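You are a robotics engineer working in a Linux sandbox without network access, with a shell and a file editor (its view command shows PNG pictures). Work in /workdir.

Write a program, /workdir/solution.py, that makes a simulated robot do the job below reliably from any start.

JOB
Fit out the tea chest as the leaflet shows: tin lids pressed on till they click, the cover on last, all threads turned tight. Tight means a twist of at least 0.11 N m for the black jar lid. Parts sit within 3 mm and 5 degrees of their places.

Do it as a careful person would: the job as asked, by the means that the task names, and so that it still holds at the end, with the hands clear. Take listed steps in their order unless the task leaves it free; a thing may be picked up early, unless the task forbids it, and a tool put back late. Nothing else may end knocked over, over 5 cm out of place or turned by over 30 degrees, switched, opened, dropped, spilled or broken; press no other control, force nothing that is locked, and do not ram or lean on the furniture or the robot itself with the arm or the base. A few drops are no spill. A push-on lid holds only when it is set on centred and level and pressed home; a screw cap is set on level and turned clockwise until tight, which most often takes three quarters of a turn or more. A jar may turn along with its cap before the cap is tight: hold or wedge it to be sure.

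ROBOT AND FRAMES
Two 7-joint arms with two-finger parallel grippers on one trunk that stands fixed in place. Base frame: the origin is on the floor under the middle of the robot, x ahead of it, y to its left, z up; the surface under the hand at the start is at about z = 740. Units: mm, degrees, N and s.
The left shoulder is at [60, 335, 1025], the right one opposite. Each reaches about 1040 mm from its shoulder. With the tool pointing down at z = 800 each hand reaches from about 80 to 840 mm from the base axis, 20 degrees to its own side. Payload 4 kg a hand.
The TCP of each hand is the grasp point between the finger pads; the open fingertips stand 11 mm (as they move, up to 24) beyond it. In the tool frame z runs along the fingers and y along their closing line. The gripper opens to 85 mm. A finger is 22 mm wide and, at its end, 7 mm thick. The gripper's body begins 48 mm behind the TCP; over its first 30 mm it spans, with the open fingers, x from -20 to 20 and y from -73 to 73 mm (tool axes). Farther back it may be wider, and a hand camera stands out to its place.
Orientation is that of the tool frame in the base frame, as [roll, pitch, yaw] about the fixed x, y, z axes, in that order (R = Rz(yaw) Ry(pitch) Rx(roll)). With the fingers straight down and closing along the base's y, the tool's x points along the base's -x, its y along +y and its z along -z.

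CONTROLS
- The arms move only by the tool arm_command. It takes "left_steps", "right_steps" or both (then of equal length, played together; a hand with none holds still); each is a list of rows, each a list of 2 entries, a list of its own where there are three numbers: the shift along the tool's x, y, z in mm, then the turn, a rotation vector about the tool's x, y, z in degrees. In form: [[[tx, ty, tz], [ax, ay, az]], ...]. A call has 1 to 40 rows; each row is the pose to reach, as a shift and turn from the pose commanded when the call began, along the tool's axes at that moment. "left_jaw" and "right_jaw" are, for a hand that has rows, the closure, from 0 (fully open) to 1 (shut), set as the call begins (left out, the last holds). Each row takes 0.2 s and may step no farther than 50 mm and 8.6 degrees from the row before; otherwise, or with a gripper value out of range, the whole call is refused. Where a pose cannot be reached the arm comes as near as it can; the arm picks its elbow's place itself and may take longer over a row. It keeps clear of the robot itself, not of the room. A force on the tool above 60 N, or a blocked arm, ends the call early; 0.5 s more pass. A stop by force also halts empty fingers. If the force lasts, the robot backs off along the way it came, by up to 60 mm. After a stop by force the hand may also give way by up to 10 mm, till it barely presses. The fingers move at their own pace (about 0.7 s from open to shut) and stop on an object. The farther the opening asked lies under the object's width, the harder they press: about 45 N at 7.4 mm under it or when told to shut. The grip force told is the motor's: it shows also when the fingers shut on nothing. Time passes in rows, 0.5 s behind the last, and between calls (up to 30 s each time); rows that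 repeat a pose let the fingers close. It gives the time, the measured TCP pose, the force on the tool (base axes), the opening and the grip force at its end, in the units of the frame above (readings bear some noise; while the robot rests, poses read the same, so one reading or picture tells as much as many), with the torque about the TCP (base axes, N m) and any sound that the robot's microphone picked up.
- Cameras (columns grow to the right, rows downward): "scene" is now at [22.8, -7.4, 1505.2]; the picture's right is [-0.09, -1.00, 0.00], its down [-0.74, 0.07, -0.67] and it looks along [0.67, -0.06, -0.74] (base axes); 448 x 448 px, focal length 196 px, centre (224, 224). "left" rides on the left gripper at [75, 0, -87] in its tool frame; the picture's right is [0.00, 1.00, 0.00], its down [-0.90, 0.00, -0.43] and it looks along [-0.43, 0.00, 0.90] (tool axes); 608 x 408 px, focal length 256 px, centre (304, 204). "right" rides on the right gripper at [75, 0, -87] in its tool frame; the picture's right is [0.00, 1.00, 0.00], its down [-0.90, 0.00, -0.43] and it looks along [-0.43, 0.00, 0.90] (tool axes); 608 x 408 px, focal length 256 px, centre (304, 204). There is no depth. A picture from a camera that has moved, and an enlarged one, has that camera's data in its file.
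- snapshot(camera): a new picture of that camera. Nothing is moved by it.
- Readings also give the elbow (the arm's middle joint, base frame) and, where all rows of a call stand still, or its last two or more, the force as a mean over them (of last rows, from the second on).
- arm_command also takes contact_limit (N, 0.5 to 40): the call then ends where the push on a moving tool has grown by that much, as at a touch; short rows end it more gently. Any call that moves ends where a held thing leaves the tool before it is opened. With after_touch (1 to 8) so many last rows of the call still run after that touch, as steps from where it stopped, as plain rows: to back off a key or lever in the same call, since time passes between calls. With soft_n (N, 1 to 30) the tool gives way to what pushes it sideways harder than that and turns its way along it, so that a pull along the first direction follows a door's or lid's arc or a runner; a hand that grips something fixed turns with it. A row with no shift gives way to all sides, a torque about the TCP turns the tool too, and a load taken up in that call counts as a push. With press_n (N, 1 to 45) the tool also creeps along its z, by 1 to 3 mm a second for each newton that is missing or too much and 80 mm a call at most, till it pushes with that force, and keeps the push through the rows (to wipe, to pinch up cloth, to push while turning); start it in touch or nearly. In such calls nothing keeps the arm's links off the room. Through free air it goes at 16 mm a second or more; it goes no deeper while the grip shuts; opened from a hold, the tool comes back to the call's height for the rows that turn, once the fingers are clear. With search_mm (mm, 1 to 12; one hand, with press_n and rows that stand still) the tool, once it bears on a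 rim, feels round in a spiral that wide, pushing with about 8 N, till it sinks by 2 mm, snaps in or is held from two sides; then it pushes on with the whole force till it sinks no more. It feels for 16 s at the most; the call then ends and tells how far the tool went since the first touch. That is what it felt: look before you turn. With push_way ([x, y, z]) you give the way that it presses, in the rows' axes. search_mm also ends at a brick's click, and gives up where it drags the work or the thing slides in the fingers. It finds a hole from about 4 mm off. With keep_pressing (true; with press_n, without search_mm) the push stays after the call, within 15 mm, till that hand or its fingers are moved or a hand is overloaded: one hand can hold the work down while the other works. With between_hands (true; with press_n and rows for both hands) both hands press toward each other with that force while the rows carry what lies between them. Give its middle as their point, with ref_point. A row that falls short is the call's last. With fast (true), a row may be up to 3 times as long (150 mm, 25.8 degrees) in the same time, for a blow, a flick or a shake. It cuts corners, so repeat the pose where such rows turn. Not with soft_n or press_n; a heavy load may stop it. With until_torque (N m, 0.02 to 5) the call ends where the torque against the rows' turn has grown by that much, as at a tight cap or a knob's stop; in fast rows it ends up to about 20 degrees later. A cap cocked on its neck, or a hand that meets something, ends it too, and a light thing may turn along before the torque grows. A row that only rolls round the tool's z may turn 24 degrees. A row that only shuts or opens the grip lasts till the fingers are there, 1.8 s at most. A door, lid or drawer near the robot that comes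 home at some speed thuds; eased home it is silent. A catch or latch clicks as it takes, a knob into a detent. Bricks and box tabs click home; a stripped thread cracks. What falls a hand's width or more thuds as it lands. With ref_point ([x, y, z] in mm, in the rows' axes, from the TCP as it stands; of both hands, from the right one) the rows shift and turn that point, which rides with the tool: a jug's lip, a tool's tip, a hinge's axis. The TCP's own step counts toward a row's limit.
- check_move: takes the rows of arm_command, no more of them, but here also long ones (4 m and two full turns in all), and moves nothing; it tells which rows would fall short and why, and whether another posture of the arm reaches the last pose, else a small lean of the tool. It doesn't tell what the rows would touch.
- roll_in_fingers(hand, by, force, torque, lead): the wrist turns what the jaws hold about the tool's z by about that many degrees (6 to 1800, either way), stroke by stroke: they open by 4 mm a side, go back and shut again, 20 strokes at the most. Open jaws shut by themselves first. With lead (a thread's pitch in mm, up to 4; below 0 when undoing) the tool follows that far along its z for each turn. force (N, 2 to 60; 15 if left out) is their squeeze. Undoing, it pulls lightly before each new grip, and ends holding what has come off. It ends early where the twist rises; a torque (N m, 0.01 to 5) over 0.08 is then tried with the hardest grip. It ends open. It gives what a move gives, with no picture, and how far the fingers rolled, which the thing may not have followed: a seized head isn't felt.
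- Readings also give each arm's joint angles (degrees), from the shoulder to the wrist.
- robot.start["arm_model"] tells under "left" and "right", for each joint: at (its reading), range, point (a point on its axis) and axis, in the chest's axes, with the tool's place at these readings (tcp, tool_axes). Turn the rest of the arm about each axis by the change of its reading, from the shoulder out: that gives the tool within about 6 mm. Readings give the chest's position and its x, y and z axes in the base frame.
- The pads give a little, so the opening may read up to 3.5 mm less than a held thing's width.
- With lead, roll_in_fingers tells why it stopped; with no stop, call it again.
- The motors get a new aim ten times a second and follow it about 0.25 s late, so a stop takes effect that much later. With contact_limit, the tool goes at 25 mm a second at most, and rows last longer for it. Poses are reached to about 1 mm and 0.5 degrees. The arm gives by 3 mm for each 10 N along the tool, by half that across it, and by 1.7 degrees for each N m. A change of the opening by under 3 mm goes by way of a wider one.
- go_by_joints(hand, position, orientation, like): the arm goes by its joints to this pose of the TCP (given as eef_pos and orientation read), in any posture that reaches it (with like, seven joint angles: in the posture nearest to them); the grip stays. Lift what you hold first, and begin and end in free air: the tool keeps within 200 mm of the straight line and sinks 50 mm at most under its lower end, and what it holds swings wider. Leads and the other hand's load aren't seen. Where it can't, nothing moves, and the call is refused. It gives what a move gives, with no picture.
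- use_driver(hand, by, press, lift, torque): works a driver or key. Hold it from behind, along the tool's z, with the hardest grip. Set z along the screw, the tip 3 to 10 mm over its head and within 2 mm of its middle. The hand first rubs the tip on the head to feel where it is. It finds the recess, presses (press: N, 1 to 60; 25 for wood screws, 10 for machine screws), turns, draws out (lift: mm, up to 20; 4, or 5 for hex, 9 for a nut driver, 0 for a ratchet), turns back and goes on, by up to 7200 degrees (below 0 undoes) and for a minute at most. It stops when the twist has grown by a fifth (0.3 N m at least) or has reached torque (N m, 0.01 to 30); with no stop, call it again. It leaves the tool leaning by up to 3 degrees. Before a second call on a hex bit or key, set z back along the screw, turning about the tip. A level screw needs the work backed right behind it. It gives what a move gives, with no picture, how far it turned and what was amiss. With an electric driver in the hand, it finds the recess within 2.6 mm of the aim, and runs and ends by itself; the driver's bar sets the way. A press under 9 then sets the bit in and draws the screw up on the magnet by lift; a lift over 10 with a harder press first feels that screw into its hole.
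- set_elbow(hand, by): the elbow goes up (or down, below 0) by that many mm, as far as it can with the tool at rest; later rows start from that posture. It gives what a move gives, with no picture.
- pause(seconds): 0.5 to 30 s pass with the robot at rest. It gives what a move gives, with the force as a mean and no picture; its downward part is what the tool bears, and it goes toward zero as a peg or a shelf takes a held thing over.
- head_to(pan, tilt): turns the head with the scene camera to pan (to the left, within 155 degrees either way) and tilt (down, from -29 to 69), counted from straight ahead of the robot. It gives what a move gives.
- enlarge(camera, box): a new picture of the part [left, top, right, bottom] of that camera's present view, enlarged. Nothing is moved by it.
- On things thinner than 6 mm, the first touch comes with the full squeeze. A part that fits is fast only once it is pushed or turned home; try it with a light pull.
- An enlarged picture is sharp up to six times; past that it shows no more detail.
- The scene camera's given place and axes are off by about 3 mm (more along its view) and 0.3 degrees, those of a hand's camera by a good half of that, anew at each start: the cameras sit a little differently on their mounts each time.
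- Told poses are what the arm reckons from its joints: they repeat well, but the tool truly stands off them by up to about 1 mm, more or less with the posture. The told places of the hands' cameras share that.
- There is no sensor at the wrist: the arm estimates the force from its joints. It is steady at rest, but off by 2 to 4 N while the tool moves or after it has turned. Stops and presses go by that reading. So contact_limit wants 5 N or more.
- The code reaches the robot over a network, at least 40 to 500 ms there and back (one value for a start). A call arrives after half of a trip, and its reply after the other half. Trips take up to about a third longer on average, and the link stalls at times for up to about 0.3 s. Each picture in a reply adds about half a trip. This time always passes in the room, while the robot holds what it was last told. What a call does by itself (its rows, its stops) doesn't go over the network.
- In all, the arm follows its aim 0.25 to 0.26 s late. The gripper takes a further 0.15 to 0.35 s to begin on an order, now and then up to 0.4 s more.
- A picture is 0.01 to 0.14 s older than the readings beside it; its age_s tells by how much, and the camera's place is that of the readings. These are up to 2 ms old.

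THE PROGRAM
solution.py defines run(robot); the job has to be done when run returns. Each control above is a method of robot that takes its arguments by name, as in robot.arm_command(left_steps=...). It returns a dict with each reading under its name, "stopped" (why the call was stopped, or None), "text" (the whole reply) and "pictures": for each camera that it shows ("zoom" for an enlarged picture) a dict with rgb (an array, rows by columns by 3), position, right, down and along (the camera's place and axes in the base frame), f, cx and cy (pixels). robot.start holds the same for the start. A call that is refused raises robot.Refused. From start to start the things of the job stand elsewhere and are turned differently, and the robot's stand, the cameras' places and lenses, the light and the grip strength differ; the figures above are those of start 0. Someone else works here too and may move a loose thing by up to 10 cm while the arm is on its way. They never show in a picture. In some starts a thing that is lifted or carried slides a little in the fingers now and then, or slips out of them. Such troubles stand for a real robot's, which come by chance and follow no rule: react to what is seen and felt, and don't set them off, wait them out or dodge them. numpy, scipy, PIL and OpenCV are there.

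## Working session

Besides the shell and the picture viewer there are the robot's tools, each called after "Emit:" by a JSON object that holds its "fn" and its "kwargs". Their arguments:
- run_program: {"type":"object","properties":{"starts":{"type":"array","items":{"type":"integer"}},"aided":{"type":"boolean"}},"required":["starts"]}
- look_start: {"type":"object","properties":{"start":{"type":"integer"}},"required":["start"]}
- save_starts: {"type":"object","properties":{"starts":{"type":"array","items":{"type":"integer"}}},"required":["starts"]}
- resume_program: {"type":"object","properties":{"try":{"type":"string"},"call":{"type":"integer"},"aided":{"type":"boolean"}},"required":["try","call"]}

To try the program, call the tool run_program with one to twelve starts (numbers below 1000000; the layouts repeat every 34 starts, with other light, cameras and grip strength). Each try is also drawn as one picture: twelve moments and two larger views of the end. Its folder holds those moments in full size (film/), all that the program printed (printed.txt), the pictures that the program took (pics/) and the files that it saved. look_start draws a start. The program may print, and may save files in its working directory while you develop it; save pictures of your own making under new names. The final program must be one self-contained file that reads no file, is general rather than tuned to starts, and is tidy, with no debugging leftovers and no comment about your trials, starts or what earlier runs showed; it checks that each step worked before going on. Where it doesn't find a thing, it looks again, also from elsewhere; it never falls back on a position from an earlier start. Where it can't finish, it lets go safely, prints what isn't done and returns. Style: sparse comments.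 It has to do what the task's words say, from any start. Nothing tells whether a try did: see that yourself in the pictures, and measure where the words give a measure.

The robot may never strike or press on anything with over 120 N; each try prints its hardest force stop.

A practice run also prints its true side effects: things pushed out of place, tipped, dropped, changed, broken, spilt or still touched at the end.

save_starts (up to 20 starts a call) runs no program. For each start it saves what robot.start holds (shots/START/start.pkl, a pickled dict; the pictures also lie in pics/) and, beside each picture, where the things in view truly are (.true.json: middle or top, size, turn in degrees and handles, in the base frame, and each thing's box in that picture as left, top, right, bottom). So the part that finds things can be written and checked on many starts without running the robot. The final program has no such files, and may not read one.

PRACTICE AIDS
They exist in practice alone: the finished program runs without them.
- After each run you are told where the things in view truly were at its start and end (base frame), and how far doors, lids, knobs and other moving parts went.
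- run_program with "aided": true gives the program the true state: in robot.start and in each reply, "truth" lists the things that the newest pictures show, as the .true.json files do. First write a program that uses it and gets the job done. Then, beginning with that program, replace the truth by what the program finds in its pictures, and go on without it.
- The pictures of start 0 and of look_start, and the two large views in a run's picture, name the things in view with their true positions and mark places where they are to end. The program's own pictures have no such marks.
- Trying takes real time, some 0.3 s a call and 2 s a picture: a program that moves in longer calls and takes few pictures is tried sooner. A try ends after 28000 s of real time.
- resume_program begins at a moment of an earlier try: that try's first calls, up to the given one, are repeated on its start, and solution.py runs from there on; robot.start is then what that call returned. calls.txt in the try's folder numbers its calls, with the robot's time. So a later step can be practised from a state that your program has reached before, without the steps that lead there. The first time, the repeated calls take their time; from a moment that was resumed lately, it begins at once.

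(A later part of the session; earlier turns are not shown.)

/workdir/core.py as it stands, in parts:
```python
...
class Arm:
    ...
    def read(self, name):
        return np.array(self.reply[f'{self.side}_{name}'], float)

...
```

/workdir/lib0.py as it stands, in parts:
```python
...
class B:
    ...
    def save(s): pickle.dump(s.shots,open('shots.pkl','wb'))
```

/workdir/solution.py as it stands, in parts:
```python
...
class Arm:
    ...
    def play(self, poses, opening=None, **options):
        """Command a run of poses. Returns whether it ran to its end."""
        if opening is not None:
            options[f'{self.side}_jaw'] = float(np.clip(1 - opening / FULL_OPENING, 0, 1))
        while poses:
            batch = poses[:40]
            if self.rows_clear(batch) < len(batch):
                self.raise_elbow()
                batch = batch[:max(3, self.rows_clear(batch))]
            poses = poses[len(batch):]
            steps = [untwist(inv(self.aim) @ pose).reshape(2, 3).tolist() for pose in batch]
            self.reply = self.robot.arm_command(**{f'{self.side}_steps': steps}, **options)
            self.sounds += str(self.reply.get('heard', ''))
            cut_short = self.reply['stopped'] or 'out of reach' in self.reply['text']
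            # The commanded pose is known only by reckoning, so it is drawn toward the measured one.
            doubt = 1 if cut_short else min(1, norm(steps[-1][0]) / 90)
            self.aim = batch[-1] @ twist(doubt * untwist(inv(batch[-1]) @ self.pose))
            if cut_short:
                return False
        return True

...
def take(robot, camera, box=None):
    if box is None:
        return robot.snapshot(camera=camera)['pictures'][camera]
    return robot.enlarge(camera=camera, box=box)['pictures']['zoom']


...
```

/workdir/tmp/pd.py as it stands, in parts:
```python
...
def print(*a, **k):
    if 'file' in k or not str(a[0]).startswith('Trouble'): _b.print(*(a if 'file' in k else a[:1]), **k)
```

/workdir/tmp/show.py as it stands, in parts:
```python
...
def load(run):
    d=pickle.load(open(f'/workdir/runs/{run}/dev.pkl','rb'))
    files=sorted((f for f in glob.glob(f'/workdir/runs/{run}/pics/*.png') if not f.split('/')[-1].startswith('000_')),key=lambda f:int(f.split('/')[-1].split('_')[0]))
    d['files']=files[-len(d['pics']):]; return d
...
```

```bash
cd /workdir && sed -n 1450,1949p solution.py
```

```text
        """The arm and the pose for a look at a thing: at its label if that is sought, and away from earlier eyes."""
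        skin, bodies = hand_skin(FULL_OPENING), self.bodies()
        far = 0 if eyes is None else 30
        place = frame(*thing.pose[:2, 3], CRUISE + thing.shape.radius / 3 + far)
        worths = {yaw: thing.reading.worth(tool_pose(yaw - heading(thing.pose))[:3, 0]) if thing.reading else 0
                  for yaw in range(0, 360, 15)}
        options = []
        for arm, yaw, pitch in product(self.arms, worths, LEANS):
            pose = aside(place @ tool_pose(yaw, pitch), 35 + thing.shape.radius / 2)
            novelty = min([200] + [apart(pose @ MOUNT, eye) for eye in eyes or ()])
            cost = arm.strain(pose) + abs(pitch) / 2 + arm.effort(pose) - novelty / 3
            options.append((cost - 40 * worths[yaw] / (max(worths.values()) + 1e-6), arm, pose))
        for cost, arm, pose in sorted(options, key=lambda option: option[0]):
            if cost < math.inf and distance(bodies, apply(pose, skin)).min() > 15:
                return arm, pose
        raise Trouble(f'the {thing.name} is out of reach')

    def read_label(self, thing):
        """Look round a thing for its label, and turn its frame to agree. Returns whether it was found."""
        for reach in (26, 8, 8, 8):
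            self.travel(*self.viewpoint(thing), FULL_OPENING)
            view = self.look(thing.shape, thing.pose, reach + 3)
            self.sight(thing, reach, min(20, 25 * reach / thing.shape.radius), view)
            thing.reading.votes += thing.reading.poll(view, thing.pose, self.bodies(thing))
            if thing.reading.sure:
                thing.pose, thing.reading = thing.pose @ frame(yaw=thing.reading.way), None
                return True
        thing.reading = LabelReading(thing.shape.label)
        return False

    def traces(self, thing, surveys):
        """The spots where a thing's paint shows that nothing else accounts for, the likeliest first."""
        paint = thing.shape.paint
        alike = [t.body for t in self.parts if t.shape.paint == paint and t.pose is not None and t is not thing]
        apart_from_alike = (distance(alike, SPOTS + [0, 0, 20]) / 45).clip(0, 1) ** 2
        score = self.area * np.max([s.share(s.maps[paint], 15, 36) + s.share(s.plain[paint], 40, 36) * apart_from_alike
                                    for s in surveys], 0)
        if thing.dropped is not None:
            score /= 1 + norm(SPOTS - thing.dropped, axis=2) / 500
        while score.max() > 0.2:
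            spot = SPOTS.reshape(-1, 3)[score.argmax()]
            score[norm(SPOTS - spot, axis=2) < 45 + thing.shape.radius] = 0
            yield spot

    def examine(self, thing, spot):
        """Look for a thing round a spot from three sides, however it may lie. Returns whether it is there."""
        shape, bodies, surveys, views = thing.shape, self.bodies(thing), [], []
        expected = [pose @ frame(*shape.middle) for pose in (thing.pose, self.origin)
                    if pose is not None and apart(pose, frame(*spot)) < 40]
        middles, thing.reading = [frame(*spot[:2], TABLE + 35)], None
        while middles and len(views) < 3:
            thing.pose = frame(*middles[0][:3, 3] - shape.middle)
            self.travel(*self.viewpoint(thing, [view.pose for view in views]), FULL_OPENING)
            surveys.append(Survey(self.look(), bodies))
            middles = tumbled(surveys, shape, middles[0][:3, 3], bodies)
            views += [self.look(shape, middle @ frame(*-shape.middle), 25) for middle in middles[:1]]
        found = match_fallen(views, shape, expected + middles, bodies)
        thing.pose = rested(shape, found.pose) if found else None
        if found and shape.label:
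            thing.reading = LabelReading(shape.label)
        return bool(found)

    def free_spots(self, thing):
        """Poses on the bare table and the turns in which a thing fits there; roomy ones in easy reach first."""
        radius, bodies = thing.shape.radius, self.bodies(thing)
        spots = SPOTS[ndimage.binary_erosion(self.area, iterations=int(radius / 6) + 1)][::5]
        cramped = (max(90, radius + 20) - distance(bodies, spots + [0, 0, 5])).clip(0)
        cost = norm(spots[:, :2] - [500, thing.pose[1, 3].clip(-120, 120)], axis=1) + 20 * cramped
        while cost.min() < math.inf:
            spot = spots[cost.argmin()]
            cost[norm(spots - spot, axis=1) < 100] = math.inf
            turns = [turn for turn in range(0, 360, 30)
                     if distance(bodies, apply(frame(*spot, turn), thing.shape.skin)).min() > 18]
            if turns:
                yield frame(*spot), turns


# ---------------------------------------------------------------- the job

ATTEMPTS = 8


class Job(Bench):
    def find_chest(self):
        """Fix the chest with a hand camera, and put the head's error right for the other things."""
        rough = self.chest.pose
        if not self.read_label(self.chest):
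            raise Trouble('the front of the chest was not found')
        self.head_error = frame(*(self.chest.pose - rough)[:2, 3])
        for thing in self.parts:
            if thing.pose is not None:
                thing.pose = self.head_error @ thing.pose
                self.fixtures += [(thing.pose, [RACK_SLOT])] * bool(thing.shape.foot)

    def neighbours(self, thing):
        beside = [t for t in self.parts if t.placed and t not in (thing, thing.base) and not t.shape.foot]
        return [t.body for t in beside] + self.fixtures

    def bring(self, thing):
        """Take a thing to its place, by way of a nearer spot where no one grasp serves."""
        for _ in range(3):
            if thing.stands:
                break
            self.stand_up(thing)
            if not self.examine(thing, thing.pose[:3, 3]):
                raise Lost(thing)
        planner = Planner(self.arms, thing.shape)
        plan = self.plan_home(thing, planner)
        if plan.cost > (200 if thing.shape.foot else 45):
            detour = self.plan_aside(thing, planner)
            if detour.cost + 25 < plan.cost:
                self.set_aside(thing, detour)
                plan = self.plan_home(thing, planner)
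            elif not plan.arm:
                self.make_room(thing)
                plan = self.plan_home(thing, planner)
        self.pick(thing, plan)
        self.insert(thing, inv(thing.home) @ plan.goal)

    def plan_home(self, thing, planner):
        if thing.reading and not self.read_label(thing):
            return Plan()
        turns = [0] if thing.shape.label else range(0, 360, thing.shape.period or 15)
        return planner.best(thing.pose, self.bodies(thing), thing.home, self.neighbours(thing), turns)

    def plan_aside(self, thing, planner):
        bodies, best = self.bodies(thing), Plan()
        for spot, turns in islice(self.free_spots(thing), 5):
            if best.cost > 60:
                plan = planner.best(thing.pose, bodies, spot, bodies, turns)
                best = plan if plan.cost + 5 < best.cost else best
        return best

    def set_aside(self, thing, plan):
        self.pick(thing, plan)
        self.carry_over(plan.goal)
        self.put_down()

    def make_room(self, thing):
        """Move the nearest loose part away from a thing that the fingers cannot get at."""
        gaps = {t: distance([t.body], apply(thing.pose, thing.shape.skin)).min() for t in self.parts
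                if t is not thing and t.pose is not None and t.stands}
        for other in sorted((t for t in gaps if gaps[t] < 50), key=gaps.get):
            plan = self.plan_aside(other, Planner(self.arms, other.shape))
            if plan.arm:
                return self.set_aside(other, plan)
        raise Trouble(f'no grasp serves for the {thing.name}')

    def stand_up(self, thing):
        """Stand a fallen thing on a free spot, from hand to hand if one alone cannot turn it so far."""
        options = [*grasps(thing.shape), *(pinches(thing.shape) if thing.shape is not COVER else ())]
        for grasp, failed in product(options, thing.failed_grips):
            grasp.cost += 20 * same_hold(thing.pose @ grasp.pose, failed)
        planner = Planner(self.arms, thing.shape, options)
        plan = self.plan_aside(thing, planner)
        first, second = planner.relay(thing.pose, self.bodies(thing))
        if plan.cost > first.cost + 70:
            plan = first
        if not plan.arm:
            return self.make_room(thing)
        thing.failed_grips.append(thing.pose @ plan.grasp.pose)
        self.pick(thing, plan)
        self.carry_over(self.hand_over(thing, second) if plan is first else plan.goal)
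        self.put_down()
        thing.failed_grips.pop()

    def hand_over(self, thing, plan):
        """Pass the load to the other hand. Returns where that can set it down."""
        giver, taker, grasp = self.arm, plan.arm, plan.grasp
        self.travel(giver, giver.ready)
        giver.swing_to(plan.goal @ inv(self.held))
        self.check_load()
        tool = giver.pose @ self.held @ grasp.pose
        if distance([(giver.pose, gripper(self.width))], apply(tool, hand_skin(grasp.width))).min() < 2:
            raise Trouble(f'the {thing.name} has slid too far')
        onward = Planner(self.arms, thing.shape).berth(taker, grasp, self.free_spots(thing), self.bodies())
        try:
            taker.swing_to(tool @ frame(z=-BACK))
            taker.move(tool @ frame(z=-50), opening=grasp.width + ROOM, dwell=3)
            taker.move(tool, step=5, contact_limit=10)
            taker.jaws(grasp.width - 10)
            if not taker.holds(grasp.width):
                raise Trouble(f'the {thing.name} did not go from hand to hand')
            self.arm, self.width, self.origin = taker, grasp.width, onward
            self.held = self.seen = inv(grasp.pose)
        finally:
            idle = giver if self.arm is taker else taker
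            idle.jaws(idle.opening + ROOM)
            idle.reach_for(idle.aim @ frame(z=-BACK), step=20)
            idle.swing_to(idle.rest)
        self.travel(taker, taker.ready)
        self.check_load()
        return onward

    def grip(self, thing, plan):
        if not plan.arm:
            raise Trouble(f'no grasp serves for the {thing.name}')
        arm, grasp, self.width = plan.arm, plan.grasp.pose, plan.grasp.width
        self.travel(arm, over(raised(thing.pose @ grasp, 45)), self.width + plan.room)
        self.sight(thing, 16, 12 if thing.shape is COVER else 5)
        tool = thing.pose @ grasp
        drop = max(25, TABLE + 95 - tool[2, 3])
        arm.move(raised(tool, drop))
        if arm.lower(drop, 8, 5):
            raise Trouble(f'the fingers met something over the {thing.name}')
        self.sight(thing, 5, 3)
        if norm((thing.pose @ grasp - arm.pose)[:3, 3]) > 1.2:
            arm.settle(thing.pose @ grasp)
        arm.jaws(self.width - 10)
        self.check_grip(thing)
        view = self.look(thing.shape, thing.pose)
        self.sight(thing, 3, 2 if thing.stands else 6, view)
        return view

    def pick(self, thing, plan):
        view = self.grip(thing, plan)
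        self.load, self.held, self.origin = thing, inv(view.tool) @ thing.pose, thing.pose
        self.seen = self.match_load(view, self.held).pose if thing.stands else self.held
        self.lift()
        self.check_load()

    def lift(self):
        rise = CARRY - self.load.shape.underside(self.arm.aim @ self.held)
        self.arm.move(raised(self.arm.aim, max(0, rise)), step=15)

    def check_grip(self, thing):
        if not self.arm.holds(self.width):
            raise Trouble(f'the {thing.name} is not in the fingers')

    def match_load(self, view, seen):
        """Find the load in the fingers, given its last seen pose in the tool frame."""
        def model(eye):
            edges = edge_model(self.load.shape, eye)
            edges[2] *= lean(view.tool) < STEEP     # contrasts hold only against the table
            return edges

        pivot = view.tool @ frame(z=16)
        search, doubt = np.array([[6, 0, 6, 0, 6, 0], [3, .3, 2, .2, 4, .5]])
        found = align([view], model, view.tool @ seen, pivot, 0 * search, doubt, self.bodies())
        for pitch in (0, 12, -12, 24, -24):
            if found.share < (0.8 if pitch else 0.88):
                start = pivot @ twist([0, 0, 0, 0, pitch, 0]) @ frame(z=-16) @ seen
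                other = align([view], model, start, pivot, search, doubt, self.bodies())
                found = other if other.share > found.share + 0.1 else found
        return replace(found, pose=inv(view.tool) @ found.pose)

    def check_load(self):
        """See that the thing is still held, and whether it has slid in the fingers."""
        thing = self.load
        self.check_grip(thing)
        found = self.match_load(self.look(thing.shape, self.arm.pose @ self.held), self.seen)
        if not found:
            raise Trouble(f'the {thing.name} sits askew in the fingers')
        slide = found.pose @ inv(self.seen)
        if (abs(untwist(frame(z=-16) @ slide @ frame(z=16))) > [0.8, 1, 1.2, 2, 1.5, 2]).any():
            self.held, self.seen = slide @ self.held, found.pose

    def let_go(self):
        self.load = None
        self.arm.jaws(self.width + RELEASE)
        self.withdraw()

    def withdraw(self):
        self.arm.move(raised(self.arm.aim, 30), step=12)
        self.arm.move(raised(self.arm.aim, 35), opening=FULL_OPENING, dwell=2)

    def carry_over(self, place):
        self.travel(self.arm, raised(place, CARRY - TABLE) @ inv(self.held))
        self.check_load()
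        self.arm.move(raised(place, 70) @ inv(self.held))

    def put_down(self):
        """Lower the load till it rests, and leave it there."""
        arm, thing = self.arm, self.load
        arm.lower(thing.shape.underside(arm.aim @ self.held) - TABLE + 8, 7)
        self.check_grip(thing)
        thing.pose = rested(thing.shape, arm.pose @ self.held)
        self.let_go()

    def line_up(self, thing, turn):
        """Bring the load just over its seat, by sight."""
        arm, base = self.arm, thing.base
        seated = thing.home @ turn @ inv(self.held)
        cost = Planner(self.arms, thing.shape).coster(thing.home, 0, self.neighbours(thing), slack=6)
        if cost(arm, seated, self.width) == math.inf:
            raise Trouble(f'the {thing.name} has slid too far')
        self.travel(arm, aside(raised(seated, CARRY - thing.home[2, 3]), 0 if base is self.chest else -38))
        self.check_load()
        self.sight(self.chest, 10, 4, self.look())
        if base is self.chest:
            arm.move(raised(thing.home @ turn, thing.entry + 10) @ inv(self.held), step=15, dwell=1)
            self.refine(base, 1.5, 1, self.look())
        else:
            self.sight(base, 4, 4)

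    def insert(self, thing, turn):
        arm = self.arm
        for nudge in ((0, 0), (0, 0), (0.8, 0.8), (-0.8, -0.8)):
            self.line_up(thing, turn)
            start = raised(thing.home @ frame(*nudge) @ turn, thing.entry + 4)
            if thing.base is not self.chest:
                arm.glide([(raised(start, up) @ inv(self.held), 0) for up in (10, 5)], step=15, dwell=1)
            arm.settle(start @ inv(self.held))
            arm.sounds = ''
            touched = arm.lower(thing.entry + (10 - thing.play if thing.fixing else 13), 8, 3)
            if thing.fixing == 'push' or not (touched or arm.heard_snap):
                self.check_load()
            self.check_grip(thing)
            reached = arm.pose @ self.held
            if (reached - thing.home)[2, 3] < thing.play + (4 if thing.fixing else 2.5) and tilt(reached) < 4:
                break
            self.lift()
            self.check_load()
        else:
            raise Trouble(f'the {thing.name} does not go in')
        thing.pose, thing.placed = frame(*reached[:2, 3], thing.home[2, 3], heading(reached)), True
        if thing.shape.radius < PITCH / 2 and (arm.heard_snap or not thing.fixing):
            self.centre(thing)
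        thing.fast = arm.heard_snap or not thing.fixing
        self.let_go()

    def centre(self, thing):
        """Slide a held part, and the tin or jar that it is fixed on, to the middle of its cell."""
        turn = wrap(heading(thing.ideal) - heading(thing.pose), thing.shape.period) if thing.shape.period else 0
        goal = frame(*thing.ideal[:3, 3], heading(thing.pose) + turn)
        if apart(goal, thing.pose) > 0.5 or abs(turn) > 1:
            self.arm.move(goal @ inv(thing.pose) @ self.arm.aim)
            thing.pose = goal
        if thing.fixing:
            thing.base.pose = frame(*thing.base.home[:3, 3], heading(thing.base.pose))

    def press(self, thing):
        """Press on a lid till it snaps, or on a divider till it is flush."""
        arm, top = self.arm, thing.shape.height
        opening = min(20, thing.shape.width - 8)
        tool = rigid(arm.aim[:3, :3], apply(thing.home, [0, 0, top])) @ frame(z=-fingertip(opening))
        tool = raised(tool, 11 * math.sin(math.radians(lean(tool))))
        arm.sounds = ''
        arm.move(raised(tool, 40), opening=opening, dwell=3)
        for force in (8, 20, 35):
            arm.move(raised(tool, thing.play + 8), step=12)
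            arm.lower(thing.play + 14 + force / 3, force, 3)
            proud = (arm.pose - tool)[2, 3]
            thing.fast = proud < 2 if thing.fixing == 'push' else arm.heard_snap or force > 30 and proud < 0.5
            if thing.fast:
                break
        self.withdraw()
        if not thing.fast:
            thing.placed, thing.dropped = False, thing.home[:3, 3]
            raise Trouble(f'the {thing.name} does not go home')

    def screw(self, cap):
        """Turn the cap tight, with the square jar wedged in its cell, and set the jar straight again."""
        around = self.neighbours(cap)
        self.grip(cap, Planner(self.arms, CAP, grasps(CAP, [0])).best(cap.pose, around, cap.pose, around, [-90], 8))
        arm, rolled, stiff = self.arm, 0, False
        while not stiff and rolled < 1200:
            angle, stiff = arm.roll_load(540)
            rolled += max(angle, 100)
        cap.fast = stiff and rolled > 240
        if not cap.fast:
            if stiff:
                arm.roll_load(-rolled - 60)
            cap.placed, cap.dropped = False, cap.home[:3, 3]
            raise Trouble(f'the {cap.name} does not take the thread')
        arm.jaws(CAP.width - 10)
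        for turn in (4, -7):
            arm.play([arm.aim @ frame(yaw=turn * share) for share in np.linspace(0.2, 1, 5)])
        self.refine(self.chest, 6, 8, self.look())
        cap.pose = frame(*arm.pose[:2, 3], cap.home[2, 3])
        self.refine(cap, 4, 0)
        self.centre(cap)
        self.let_go()

    def confirm(self, thing):
        """See that a thing is in its place. Returns whether it sits true."""
        if thing.shape is not COVER:
            self.sight(self.chest, 8, 8 if thing.shape is CAP else 3)
        if thing.fixing == 'snap' and thing.fast:
            thing.pose = thing.home
        elif not self.refine(thing, 4, 6 if thing.shape is JAR else 3) and not (thing.fixing and thing.fast):
            raise Lost(thing)
        turn = wrap(heading(thing.ideal) - heading(thing.pose), thing.shape.period or 1)
        return apart(thing.pose, thing.ideal) < 1.7 and abs(turn) < 3

    def straighten(self, thing):
        """Take hold of a part that stands loose in its cell, and set it in the middle."""
        around = self.neighbours(thing)
        plan = Planner(self.arms, thing.shape).best(thing.pose, around, thing.pose, around, [0], 8)
        if plan.arm and not thing.fixing and thing.shape.radius < PITCH * 0.6:
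            self.grip(thing, plan)
            self.refine(self.chest, 2, 1, self.look())
            self.centre(thing)
            self.let_go()

    def recover(self):
        """Put back what is in the fingers and get the hand clear."""
        arm, thing = self.arm, self.load
        if thing and arm.holds(self.width):
            with suppress(Trouble, self.robot.Refused):
                self.lift()
                self.carry_over(self.origin)
            self.check_grip(thing)
            thing.dropped = arm.pose[:3, 3]
            self.put_down()
        elif arm:
            if thing:
                thing.dropped, self.load = arm.pose[:3, 3], None
            arm.jaws(arm.opening + 10)
            arm.reach_for(over(arm.aim), step=15)

    def at_home(self, thing):
        """Whether a thing has fallen into its place. One with a label still has to come out again."""
        thing.pose, thing.placed, thing.reading = thing.home, True, None
        self.travel(*self.viewpoint(thing), FULL_OPENING)
        found = self.match(thing, 4, 6)
        thing.pose = found.pose if found.share > 0.65 else None
        thing.placed = thing.pose is not None and not thing.shape.label
        thing.fast = thing.placed and not thing.fixing
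        return thing.pose is not None

    def track_down(self, thing, surveys):
        """Examine the spots where a thing may be. If that finds nothing, go by the survey."""
        surveyed, home = (thing.pose, thing.reading), thing.home[:3, 3]
        spots = [] if thing.pose is None else [thing.pose[:3, 3]]
        spots += [*islice(self.traces(thing, surveys), 4), home]
        if thing.dropped is not None:
            spots.append(thing.dropped)
            costs = np.arange(len(spots)) + norm((spots - thing.dropped)[:, :2], axis=1) / 70
            spots = [spots[k] for k in np.argsort(costs)]
            if thing.shape.loops and norm((thing.dropped - home)[:2]) < 60 and self.at_home(thing):
                return
        for k, spot in enumerate(spots):
            with suppress(Trouble):
                if all(norm((spot - other)[:2]) > 35 for other in spots[:k]) and self.examine(thing, spot):
                    return
        thing.pose, thing.reading = surveyed
        if thing.pose is None:
            raise Lost(thing)

    def locate(self, thing, attempt):
        """Find a thing again: standing on the table, in its place, or wherever it may have fallen."""
        surveys = self.survey(closely=attempt > 2 and thing.pose is None, afresh=attempt % 4 == 3)
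        if self.chest.reading:
            self.find_chest()
        if thing.placed:
            self.travel(*self.viewpoint(thing), FULL_OPENING)
            self.confirm(thing)
        elif thing.pose is None or thing.dropped is not None or attempt > 1:
            self.track_down(thing, surveys)

    def fit(self, thing):
        for attempt in range(ATTEMPTS):
            try:
                if attempt:
                    self.recover()
                if attempt or thing.pose is None:
                    self.locate(thing, attempt)
                if not thing.placed:
                    self.bring(thing)
                if thing.fixing == 'screw' and not thing.fast:
                    thing.pose[2, 3] = thing.home[2, 3] + thing.play
                    self.screw(thing)
                elif thing.fixing and not thing.fast:
                    self.press(thing)
                if not self.confirm(thing):
                    self.straighten(thing)
                    self.confirm(thing)
                return
            except Lost as lost:
                last = lost
                if lost.thing is thing:
                    thing.pose, thing.placed, thing.fast = None, False, False
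                self.chest_moved = lost.thing is self.chest
            except (Trouble, self.robot.Refused) as trouble:
                last = trouble
            print(f'Trouble with the {thing.name}: {last}.')
        raise Trouble(f'the {thing.name} could not be fitted')

    def run(self):
        try:
            for self.arm, camera in self.cameras.items():
                self.park()
                camera.calibrate()
            self.steps()
        except (Trouble, self.robot.Refused) as trouble:
            print(f'Stopped: {trouble}. Not done:', ', '.join(t.name for t in self.parts if not t.fast))
            for step in (self.recover, self.park):
                with suppress(Trouble, self.robot.Refused):
                    step()

    def steps(self):
        for thing in self.parts:
            if not thing.placed:
                self.fit(thing)
        self.park()


def run(robot):
    Job(robot).run()
```

```bash
cd /workdir && cat > tmp/m053.py <<'E'
import numpy as np
# order: chest; then name x y z turn
D={
61:"C 485 -46 764 73;L 485 -46 769 -107;S 494 -16 769 -17;S 476 -76 769 -17;g 437 -96 780 73;r 457 -37 780 73;b 473 22 780 73;y 497 -115 780 74;j 515 -55 780 72;cup 533 4 775 0;str 533 5 790 0;V 485 -46 814 73",
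62:"C 540 -7 764 -5;L 540 -7 769 -5;S 572 -9 769 -94;S 509 -5 769 -95;g 481 28 780 -4;r 544 24 780 -4;b 605 19 780 -6;y 476 -33 780 -4;j 538 -38 780 -5;cup 600 -44 775 0;str 601 -44 790 0;V 540 -7 814 175",
63:"C 586 -13 764 86;L 586 -13 769 -94;S 584 -44 769 -4;S 588 19 769 -4;g 551 -74 780 85;rl 554 -11 808 0;b 558 51 780 87;y 614 -76 780 86;j 617 -15 780 86;cup 621 46 775 0;str 621 47 790 0;V 586 -13 814 87",
64:"C 542 155 764 175;L 542 154 769 -5;S 511 158 769 -95;S 573 152 769 -96;g 601 119 780 175;rl 538 125 808 0;b 477 129 780 175;y 607 181 780 175;j 544 186 780 174;cup 483 192 775 0;str 483 193 790 0;V 542 155 814 -6",
65:"C 478 12 764 175;L 478 12 769 -5;S 509 9 769 -95;S 446 15 769 -95;g 537 -23 780 174;r 476 -19 780 175;b 413 -13 780 175;y 543 38 780 175;j 480 43 780 174;cup 419 48 775 0;str 418 48 790 0;V 478 13 814 175",
66:"C 603 5 764 -85;L 603 5 769 -85;S 606 -27 769 5;S 600 36 769 5;g 627 70 780 -84;rl 633 8 808 0;b 639 -54 780 -85;y 565 65 780 -84;j 572 2 780 -86;cup 578 -59 775 0;str 578 -59 790 0;V 604 6 814 -85",
67:"C 667 75 764 -87;L 667 75 769 -87;S 668 44 769 3;S 666 106 769 3;g 695 138 780 -86;rl 699 76 808 0;b 700 14 780 -87;y 632 135 780 -87;j 636 74 780 -89;cup 638 11 775 0;str 639 11 790 0;V 668 75 814 93",
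89:"C 516 137 764 37;L 515 138 769 -143;S 490 118 769 -53;S 541 157 769 -53;g 446 124 780 37;r 497 162 780 37;b 547 199 780 37;y 486 75 780 37;j 534 113 780 36;cup 583 151 775 0;str 584 150 790 0;V 516 138 814 -143",
90:"C 476 59 764 155;L 476 58 769 -25;S 505 46 769 -115;S 448 72 769 -115;g 520 6 780 155;r 463 31 780 155;b 407 57 780 154;y 546 61 780 154;j 491 87 780 155;cup 432 113 775 0;str 433 113 790 0;V 477 58 814 155",
91:"C 615 -4 764 -92;L 616 -5 769 -92;S 617 27 769 -2;S 615 -36 769 178;g 650 56 780 -91;rl 647 -5 808 0;b 645 -67 780 -92;y 587 58 780 -91;j 585 -4 780 -93;cup 582 -65 775 0;str 582 -66 790 0;V 616 -5 814 88",
92:"C 558 -41 764 69;L 558 -41 769 -111;S 569 -11 769 -21;S 547 -70 769 -21;g 507 -88 780 70;r 529 -30 780 68;b 552 27 780 68;y 565 -111 780 69;j 587 -52 780 68;cup 610 6 775 0;str 609 6 790 0;V 558 -42 814 69",
93:"C 583 32 764 -171;L 583 32 769 -171;S 615 37 769 -81;S 552 27 769 -81;g 650 11 780 -170;rl 589 1 808 0;b 528 -8 780 -171;y 641 73 780 -170;j 580 63 780 -172;cup 518 52 775 0;str 518 53 790 0;V 584 32 814 9"}
P=dict(L=(0,0),V=(0,0),g=(-62,31),r=(0,31),rl=(0,31),b=(62,31),y=(-62,-31),j=(0,-31),cup=(62,-31),str=(62,-31))
w=lambda a,p:(a+p/2)%p-p/2
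for s,t in D.items():
    R=[(e.split()[0],np.array(e.split()[1:],float)) for e in t.split(';')]
    c=R[0][1];a=np.radians(c[3]);M=np.array([[np.cos(a),np.sin(a)],[-np.sin(a),np.cos(a)]])
    d=[];g=[]
    for n,v in R[1:]:
        q=M@(v[:2]-c[:2]);p=P.get(n,(31*np.sign(q[0]),0));d.append((round(float(np.linalg.norm(q-p)),1),n))
        if n in 'grbyj':g.append(abs(w(v[3]-c[3],360)))
        if n in 'LV':g.append(abs(w(v[3]-c[3],180)))
        if n=='S':g.append(abs(w(v[3]-c[3]-90,180)))
    print(s,max(d),max(g))
E
python3 tmp/m053.py; cmp solution.py runs/053_start63/solution.py && echo same; sed -n 82,215p runs/053_start63/calls.txt | tr '\n' ';' | sed 's/arm_command/A/g;s/enlarge/E/g;s/snapshot/S/g'; echo; ls runs/053_start63/pics | grep png | wc -l; ls runs/053_start63/pics | grep png | sed -n 1,400p | tr '\n' ' ' | cut -c1-1500; ls runs/053_start63/film
```

```text
61 (1.6, 'r') 1.0
62 (2.1, 'str') 1.0
63 (1.7, 'y') 1.0
64 (1.7, 'str') 1.0
65 (1.3, 'g') 1.0
66 (2.0, 'y') 1.0
67 (1.4, 'cup') 2.0
89 (1.9, 'g') 1.0
90 (1.9, 'j') 1.0
91 (2.1, 'g') 1.0
92 (1.2, 'b') 1.0
93 (1.9, 'j') 1.0
same
82 129.4 s A;83 130.8 s A;84 134.2 s A;85 135.8 s A;86 137.6 s A;87 137.9 s E;88 138.5 s E;89 143.4 s A;90 147.9 s A;91 148.0 s E;92 153.0 s A;93 153.1 s E;94 156.1 s A;95 156.2 s E;96 157.8 s A;97 160.2 s A;98 160.3 s E;99 161.9 s A;100 162.0 s E;101 164.5 s A;102 164.6 s E;103 169.0 s A;104 169.1 s E;105 169.4 s S;106 171.7 s A;107 171.8 s S;108 173.4 s A;109 175.7 s A;110 176.9 s A;111 178.3 s A;112 183.6 s A;113 183.7 s S;114 183.9 s E;115 184.0 s E;116 184.2 s E;117 184.3 s E;118 184.5 s E;119 184.7 s E;120 191.8 s A;121 191.9 s E;122 196.8 s A;123 196.9 s E;124 198.4 s A;125 200.7 s A;126 200.8 s E;127 202.5 s A;128 202.6 s E;129 205.0 s A;130 206.4 s A;131 207.2 s A;132 212.5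 s A;133 212.7 s S;134 212.8 s E;135 213.0 s E;136 213.1 s E;137 213.3 s E;138 213.5 s E;139 213.7 s E;140 221.0 s A;141 221.1 s E;142 223.7 s A;143 223.8 s S;144 225.3 s E;145 231.6 s A;146 231.7 s S;147 233.7 s E;148 238.2 s A;149 238.3 s S;150 241.1 s E;151 274.0 s A;152 274.1 s E;153 275.8 s A;154 278.1 s A;155 278.2 s E;156 279.8 s A;157 279.9 s E;158 282.1 s A;159 282.1 s E;160 286.9 s A;161 287.0 s E;162 288.5 s A;163 293.4 s A;164 294.7 s A;165 296.3 s A;166 298.1 s A;167 301.6 s A;168 301.7 s S;169 302.9 s E;170 308.0 s A;171 308.1 s S;172 309.7 s E;173 314.4 s A;174 314.5 s S;175 316.8 s E;176 349.9 s A;177 350.2 s E;178 353.5 s A;179 353.6 s E;180 355.2 s A;181 357.7 s A;182 357.8 s E;183 359.1 s A;184 359.3 s E;185 361.7 s A;186 361.8 s E;187 365.0 s A;188 365.1 s E;189 365.4 s S;190 367.5 s A;191 367.6 s S;192 369.0 s A;193 373.5 s A;194 374.7 s A;195 376.4 s A;196 378.2 s A;197 378.3 s E;198 379.0 s E;199 383.9 s A;200 384.1 s E;201 385.7 s A;202 388.1 s A;203 388.2 s E;204 389.8 s A;205 389.9 s E;206 392.5 s A;207 392.6 s E;208 396.8 s A;209 396.9 s E;210 397.2 s S;211 399.2 s A;212 399.3 s S;213 400.7 s A;214 405.2 s A;215 406.7 s A;
217
000_left.png 000_right.png 000_scene.png 002_zoom.png 005_zoom.png 006_scene.png 007_zoom.png 008_zoom.png 009_zoom.png 010_zoom.png 011_zoom.png 012_zoom.png 015_zoom.png 018_zoom.png 021_left.png 024_left.png 026_left.png 029_left.png 030_left.png 032_left.png 039_zoom.png 040_zoom.png 043_zoom.png 047_zoom.png 049_zoom.png 052_zoom.png 054_zoom.png 055_left.png 058_left.png 061_zoom.png 073_zoom.png 074_zoom.png 077_zoom.png 080_zoom.png 083_zoom.png 085_zoom.png 088_zoom.png 089_left.png 091_left.png 095_zoom.png 106_zoom.png 107_zoom.png 111_zoom.png 113_zoom.png 116_zoom.png 119_zoom.png 121_zoom.png 124_zoom.png 126_zoom.png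 127_right.png 129_right.png 137_scene.png 138_zoom.png 139_zoom.png 140_zoom.png 141_zoom.png 142_zoom.png 143_zoom.png 145_zoom.png 148_zoom.png 151_zoom.png 153_zoom.png 159_scene.png 160_zoom.png 161_zoom.png 162_zoom.png 163_zoom.png 164_zoom.png 165_zoom.png 167_zoom.png 169_left.png 170_zoom.png 173_left.png 174_zoom.png 177_left.png 178_zoom.png 181_zoom.png 184_zoom.png 186_zoom.png 188_zoom.png 190_zoom.png 198_left.png 199_zoom.png 202_left.png 203_zoom.png 205_left.png 206_zoom.png 209_zoom.png 211_zoom.png 214_zoom.png 216_zoom.png 218_zoom.png 220_zoom.png 221_left.png 223_left.png 230_zoom.png 231_zoom.png 233_zoom.png 236_zoom.png 239_zoom.png 241_zoom.png 243_zoom.png 244_left.png 246_left.png 252_zoom.png 253_zoom.png 257_zoom.png 260_zoom.png 262_zoom.png 264_zoom.png 267_zoom.png 268_right.png 269_zoom.png 277_zoom.png 280_zoom.p
00_0s.png
01_43s.png
02_69s.png
03_108s.png
04_156s.png
05_184s.png
06_274s.png
07_369s.png
08_554s.png
09_760s.png
10_853s.png
11_899s.png
```

```bash
cd /workdir && python3 - <<'E'
from PIL import Image, ImageDraw
n="124_zoom 126_zoom 127_right 129_right 139_zoom 145_zoom 151_zoom 153_zoom 170_zoom 174_zoom 186_zoom 190_zoom 199_zoom 220_zoom 223_left 231_zoom".split()
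W,H=380,255
m=Image.new('RGB',(4*W,4*H))
for i,k in enumerate(n):
    im=Image.open(f'runs/053_start63/pics/{k}.png').convert('RGB').resize((W,H));ImageDraw.Draw(im).text((4,4),k,fill='yellow');m.paste(im,(i%4*W,i//4*H))
m.save('tmp/jar63.png')
E
```

```text
(no output)
```

View /workdir/tmp/jar63.png

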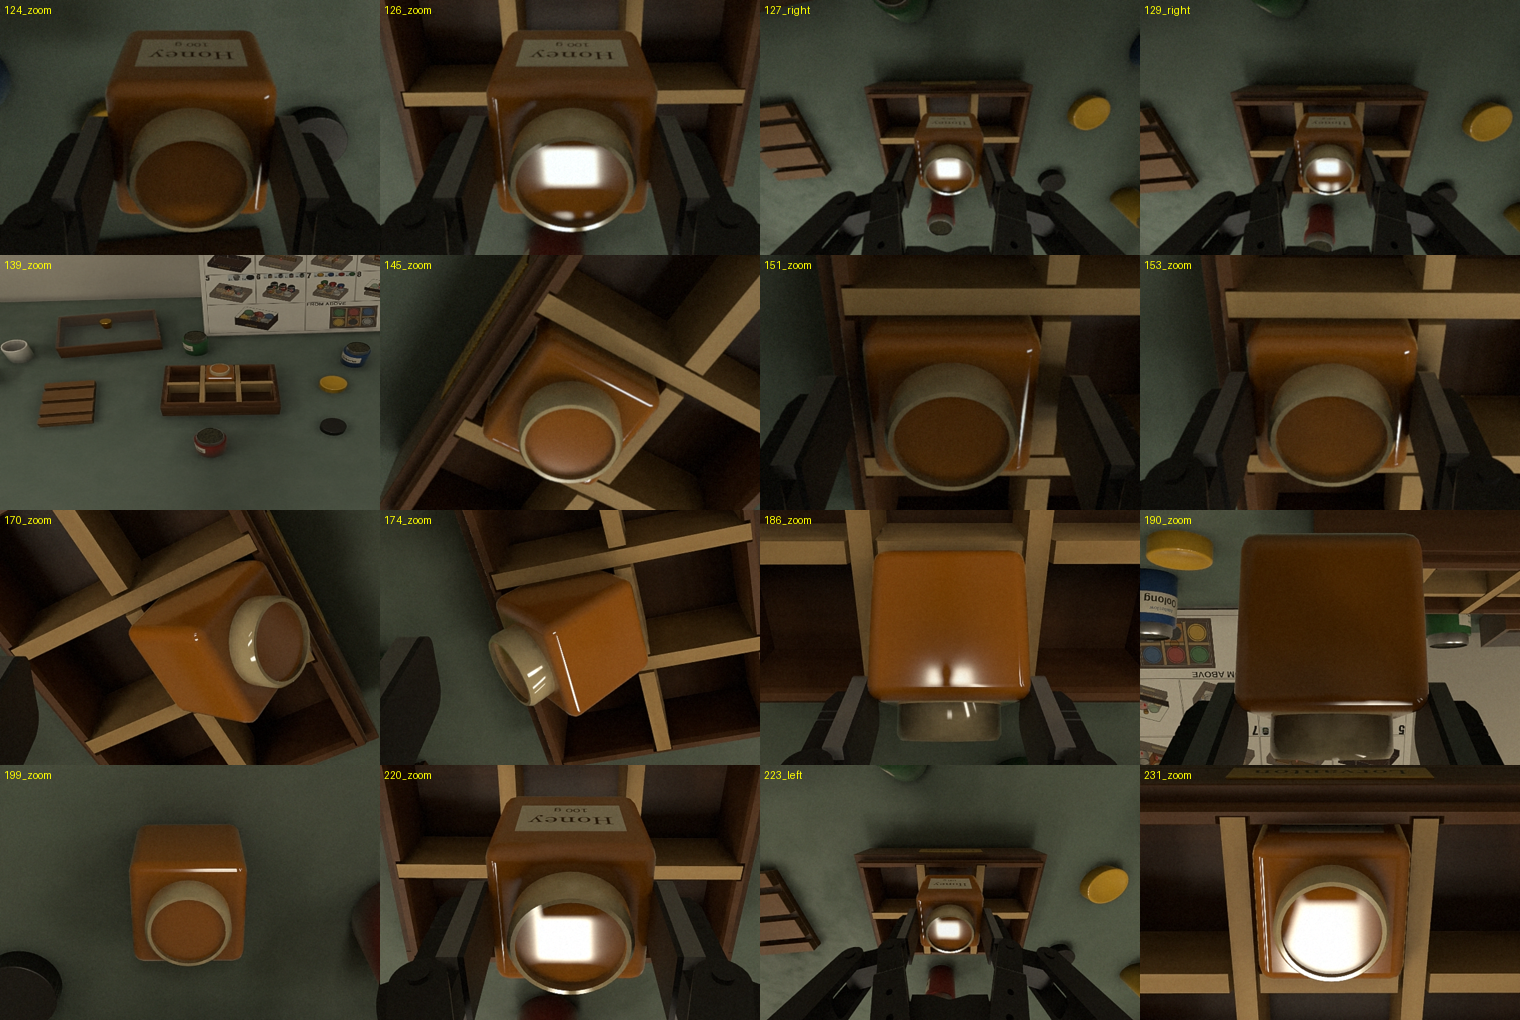

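```bash
cd /workdir && python3 - <<'E'
from PIL import Image, ImageDraw
import glob,os,json,numpy as np
# not-found cases: first and later head panoramas
rows=[]
for s in (61,62,63,66,67,92):
    fs=sorted(glob.glob(f'runs/053_start{s}/pics/*.png'))
    idx=[i for i,f in enumerate(fs) if f.endswith('scene.png') and not os.path.basename(f).startswith('000')]
    r=[]
    for i in (idx[0],idx[-1]):
        t=[]
        for f in fs[i+1:i+10]:
            im=Image.open(f).convert('RGB')
            if im.size[0]!=im.size[1]:break
            t.append(np.array(im))
        p=np.vstack([np.hstack(t[k:k+3]) for k in range(0,len(t)//3*3,3)])
        im=Image.fromarray(p);w,h=im.size;im=im.crop((int(w*.08),0,int(w*.92),int(w*.34))).resize((740,300));ImageDraw.Draw(im).text((4,4),f'{s} {os.path.basename(fs[i])}',fill='yellow');r.append(np.array(im))
    rows.append(np.hstack(r))
Image.fromarray(np.vstack(rows)).save('tmp/nf.png')
print(open(glob.glob('runs/053_start63/pics/231*.json')[0]).read()[:600])
E
```

```text
{"position": [692.1, -18.9, 962.6], "right": [-0.0374, -0.9993, 0.0035], "down": [-0.9028, 0.0354, 0.4286], "along": [-0.4284, 0.0129, -0.9034], "f": 894.7, "cx": 307.5, "cy": 259.9, "age_s": 0.025}
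```

View /workdir/tmp/nf.png

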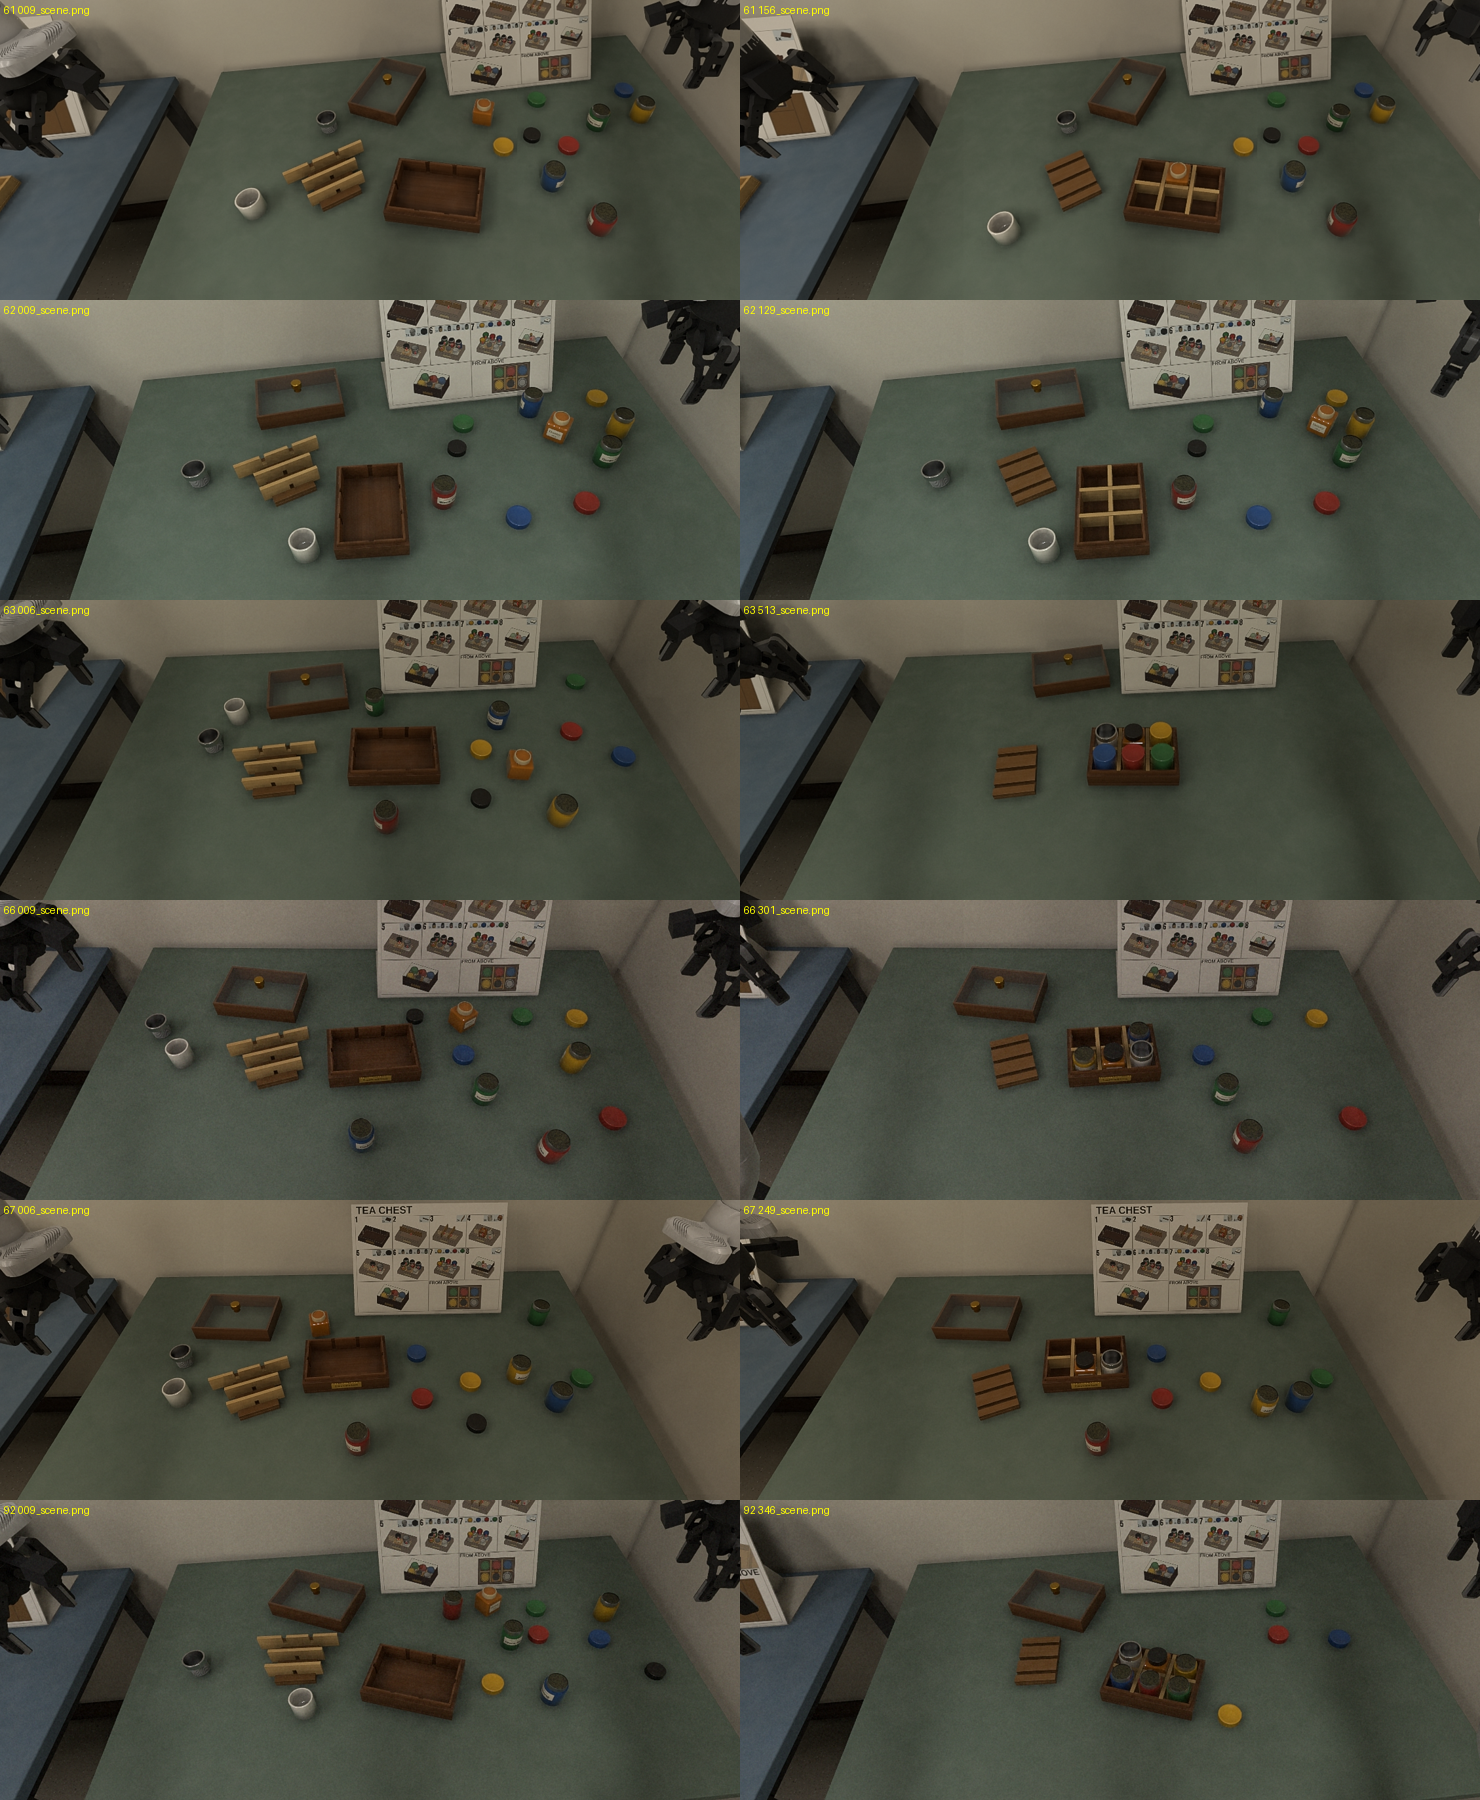

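```bash
cd /workdir && cat > tmp/red.py <<'E'
from PIL import Image, ImageDraw
import glob,os,json,numpy as np
T={63:(554,-11,86),64:(538,125,175),66:(633,8,-85),67:(699,76,-87),91:(647,-5,-92),93:(589,1,-171)}
out=[]
for s,(x,y,a) in T.items():
    fs=[f for f in sorted(glob.glob(f'runs/053_start{s}/pics/*.png')) if os.path.exists(f[:-3]+'json')]
    fr=np.radians(a-90);cand=[]
    for f in fs[int(len(fs)*.6):]:
        c=json.load(open(f[:-3]+'json'));p=np.array(c['position'])
        if p[2]>1400:continue
        R=np.array([c['right'],c['down'],c['along']])
        pr=lambda q,c=c,R=R,p=p:(lambda l:np.array([c['cx'],c['cy']])+c['f']*l[:2]/l[2])(R@(np.array(q)-p))
        im=Image.open(f).convert('RGB');A=np.array(im).astype(int)
        for sg in (-1,1):
            e=fr+sg*np.radians(58);n=np.array([np.cos(e),np.sin(e),0]);q=np.array([x,y,791])+25*n
            v=p-q;d=np.linalg.norm(v);u=pr(q+[0,0,5])
            if d<330 and n@v/d>.12 and 20<u[0]<A.shape[1]-20 and 20<u[1]<A.shape[0]-20:
                r,g,b=A[int(u[1]),int(u[0])]
                if r>1.6*g and r>1.5*b:cand.append((n@v/d*c['f']/d,sg,f,pr,im,c['f']/d,q))
    row=[]
    for sg in (-1,1):
        cs=sorted([k for k in cand if k[1]==sg],key=lambda k:-k[0])[:2]
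        for _,_,f,pr,im,sc,q in cs:
            u=pr(q);h=24*sc;t=im.transform((280,280),Image.EXTENT,(u[0]-h,u[1]-h,u[0]+h,u[1]+h),Image.BICUBIC).point(lambda v:int(255*(v/255)**.6));D=ImageDraw.Draw(t)
            for dd in(-5,5):
                e=fr+np.radians(sg*58+dd);P=[tuple((pr([x+25*np.cos(e),y+25*np.sin(e),z])-u+h)*140/h) for z in(794,800)];D.line(P,fill='cyan')
            D.text((3,3),f'{s} {os.path.basename(f)} {sg}',fill='yellow');row.append(np.array(t))
        row+=[np.zeros((280,280,3),np.uint8)]*(2-len(cs))
    out.append(np.vstack(row))
Image.fromarray(np.hstack(out)).save('tmp/red.png')
E
python3 tmp/red.py
```

```text
(no output)
```

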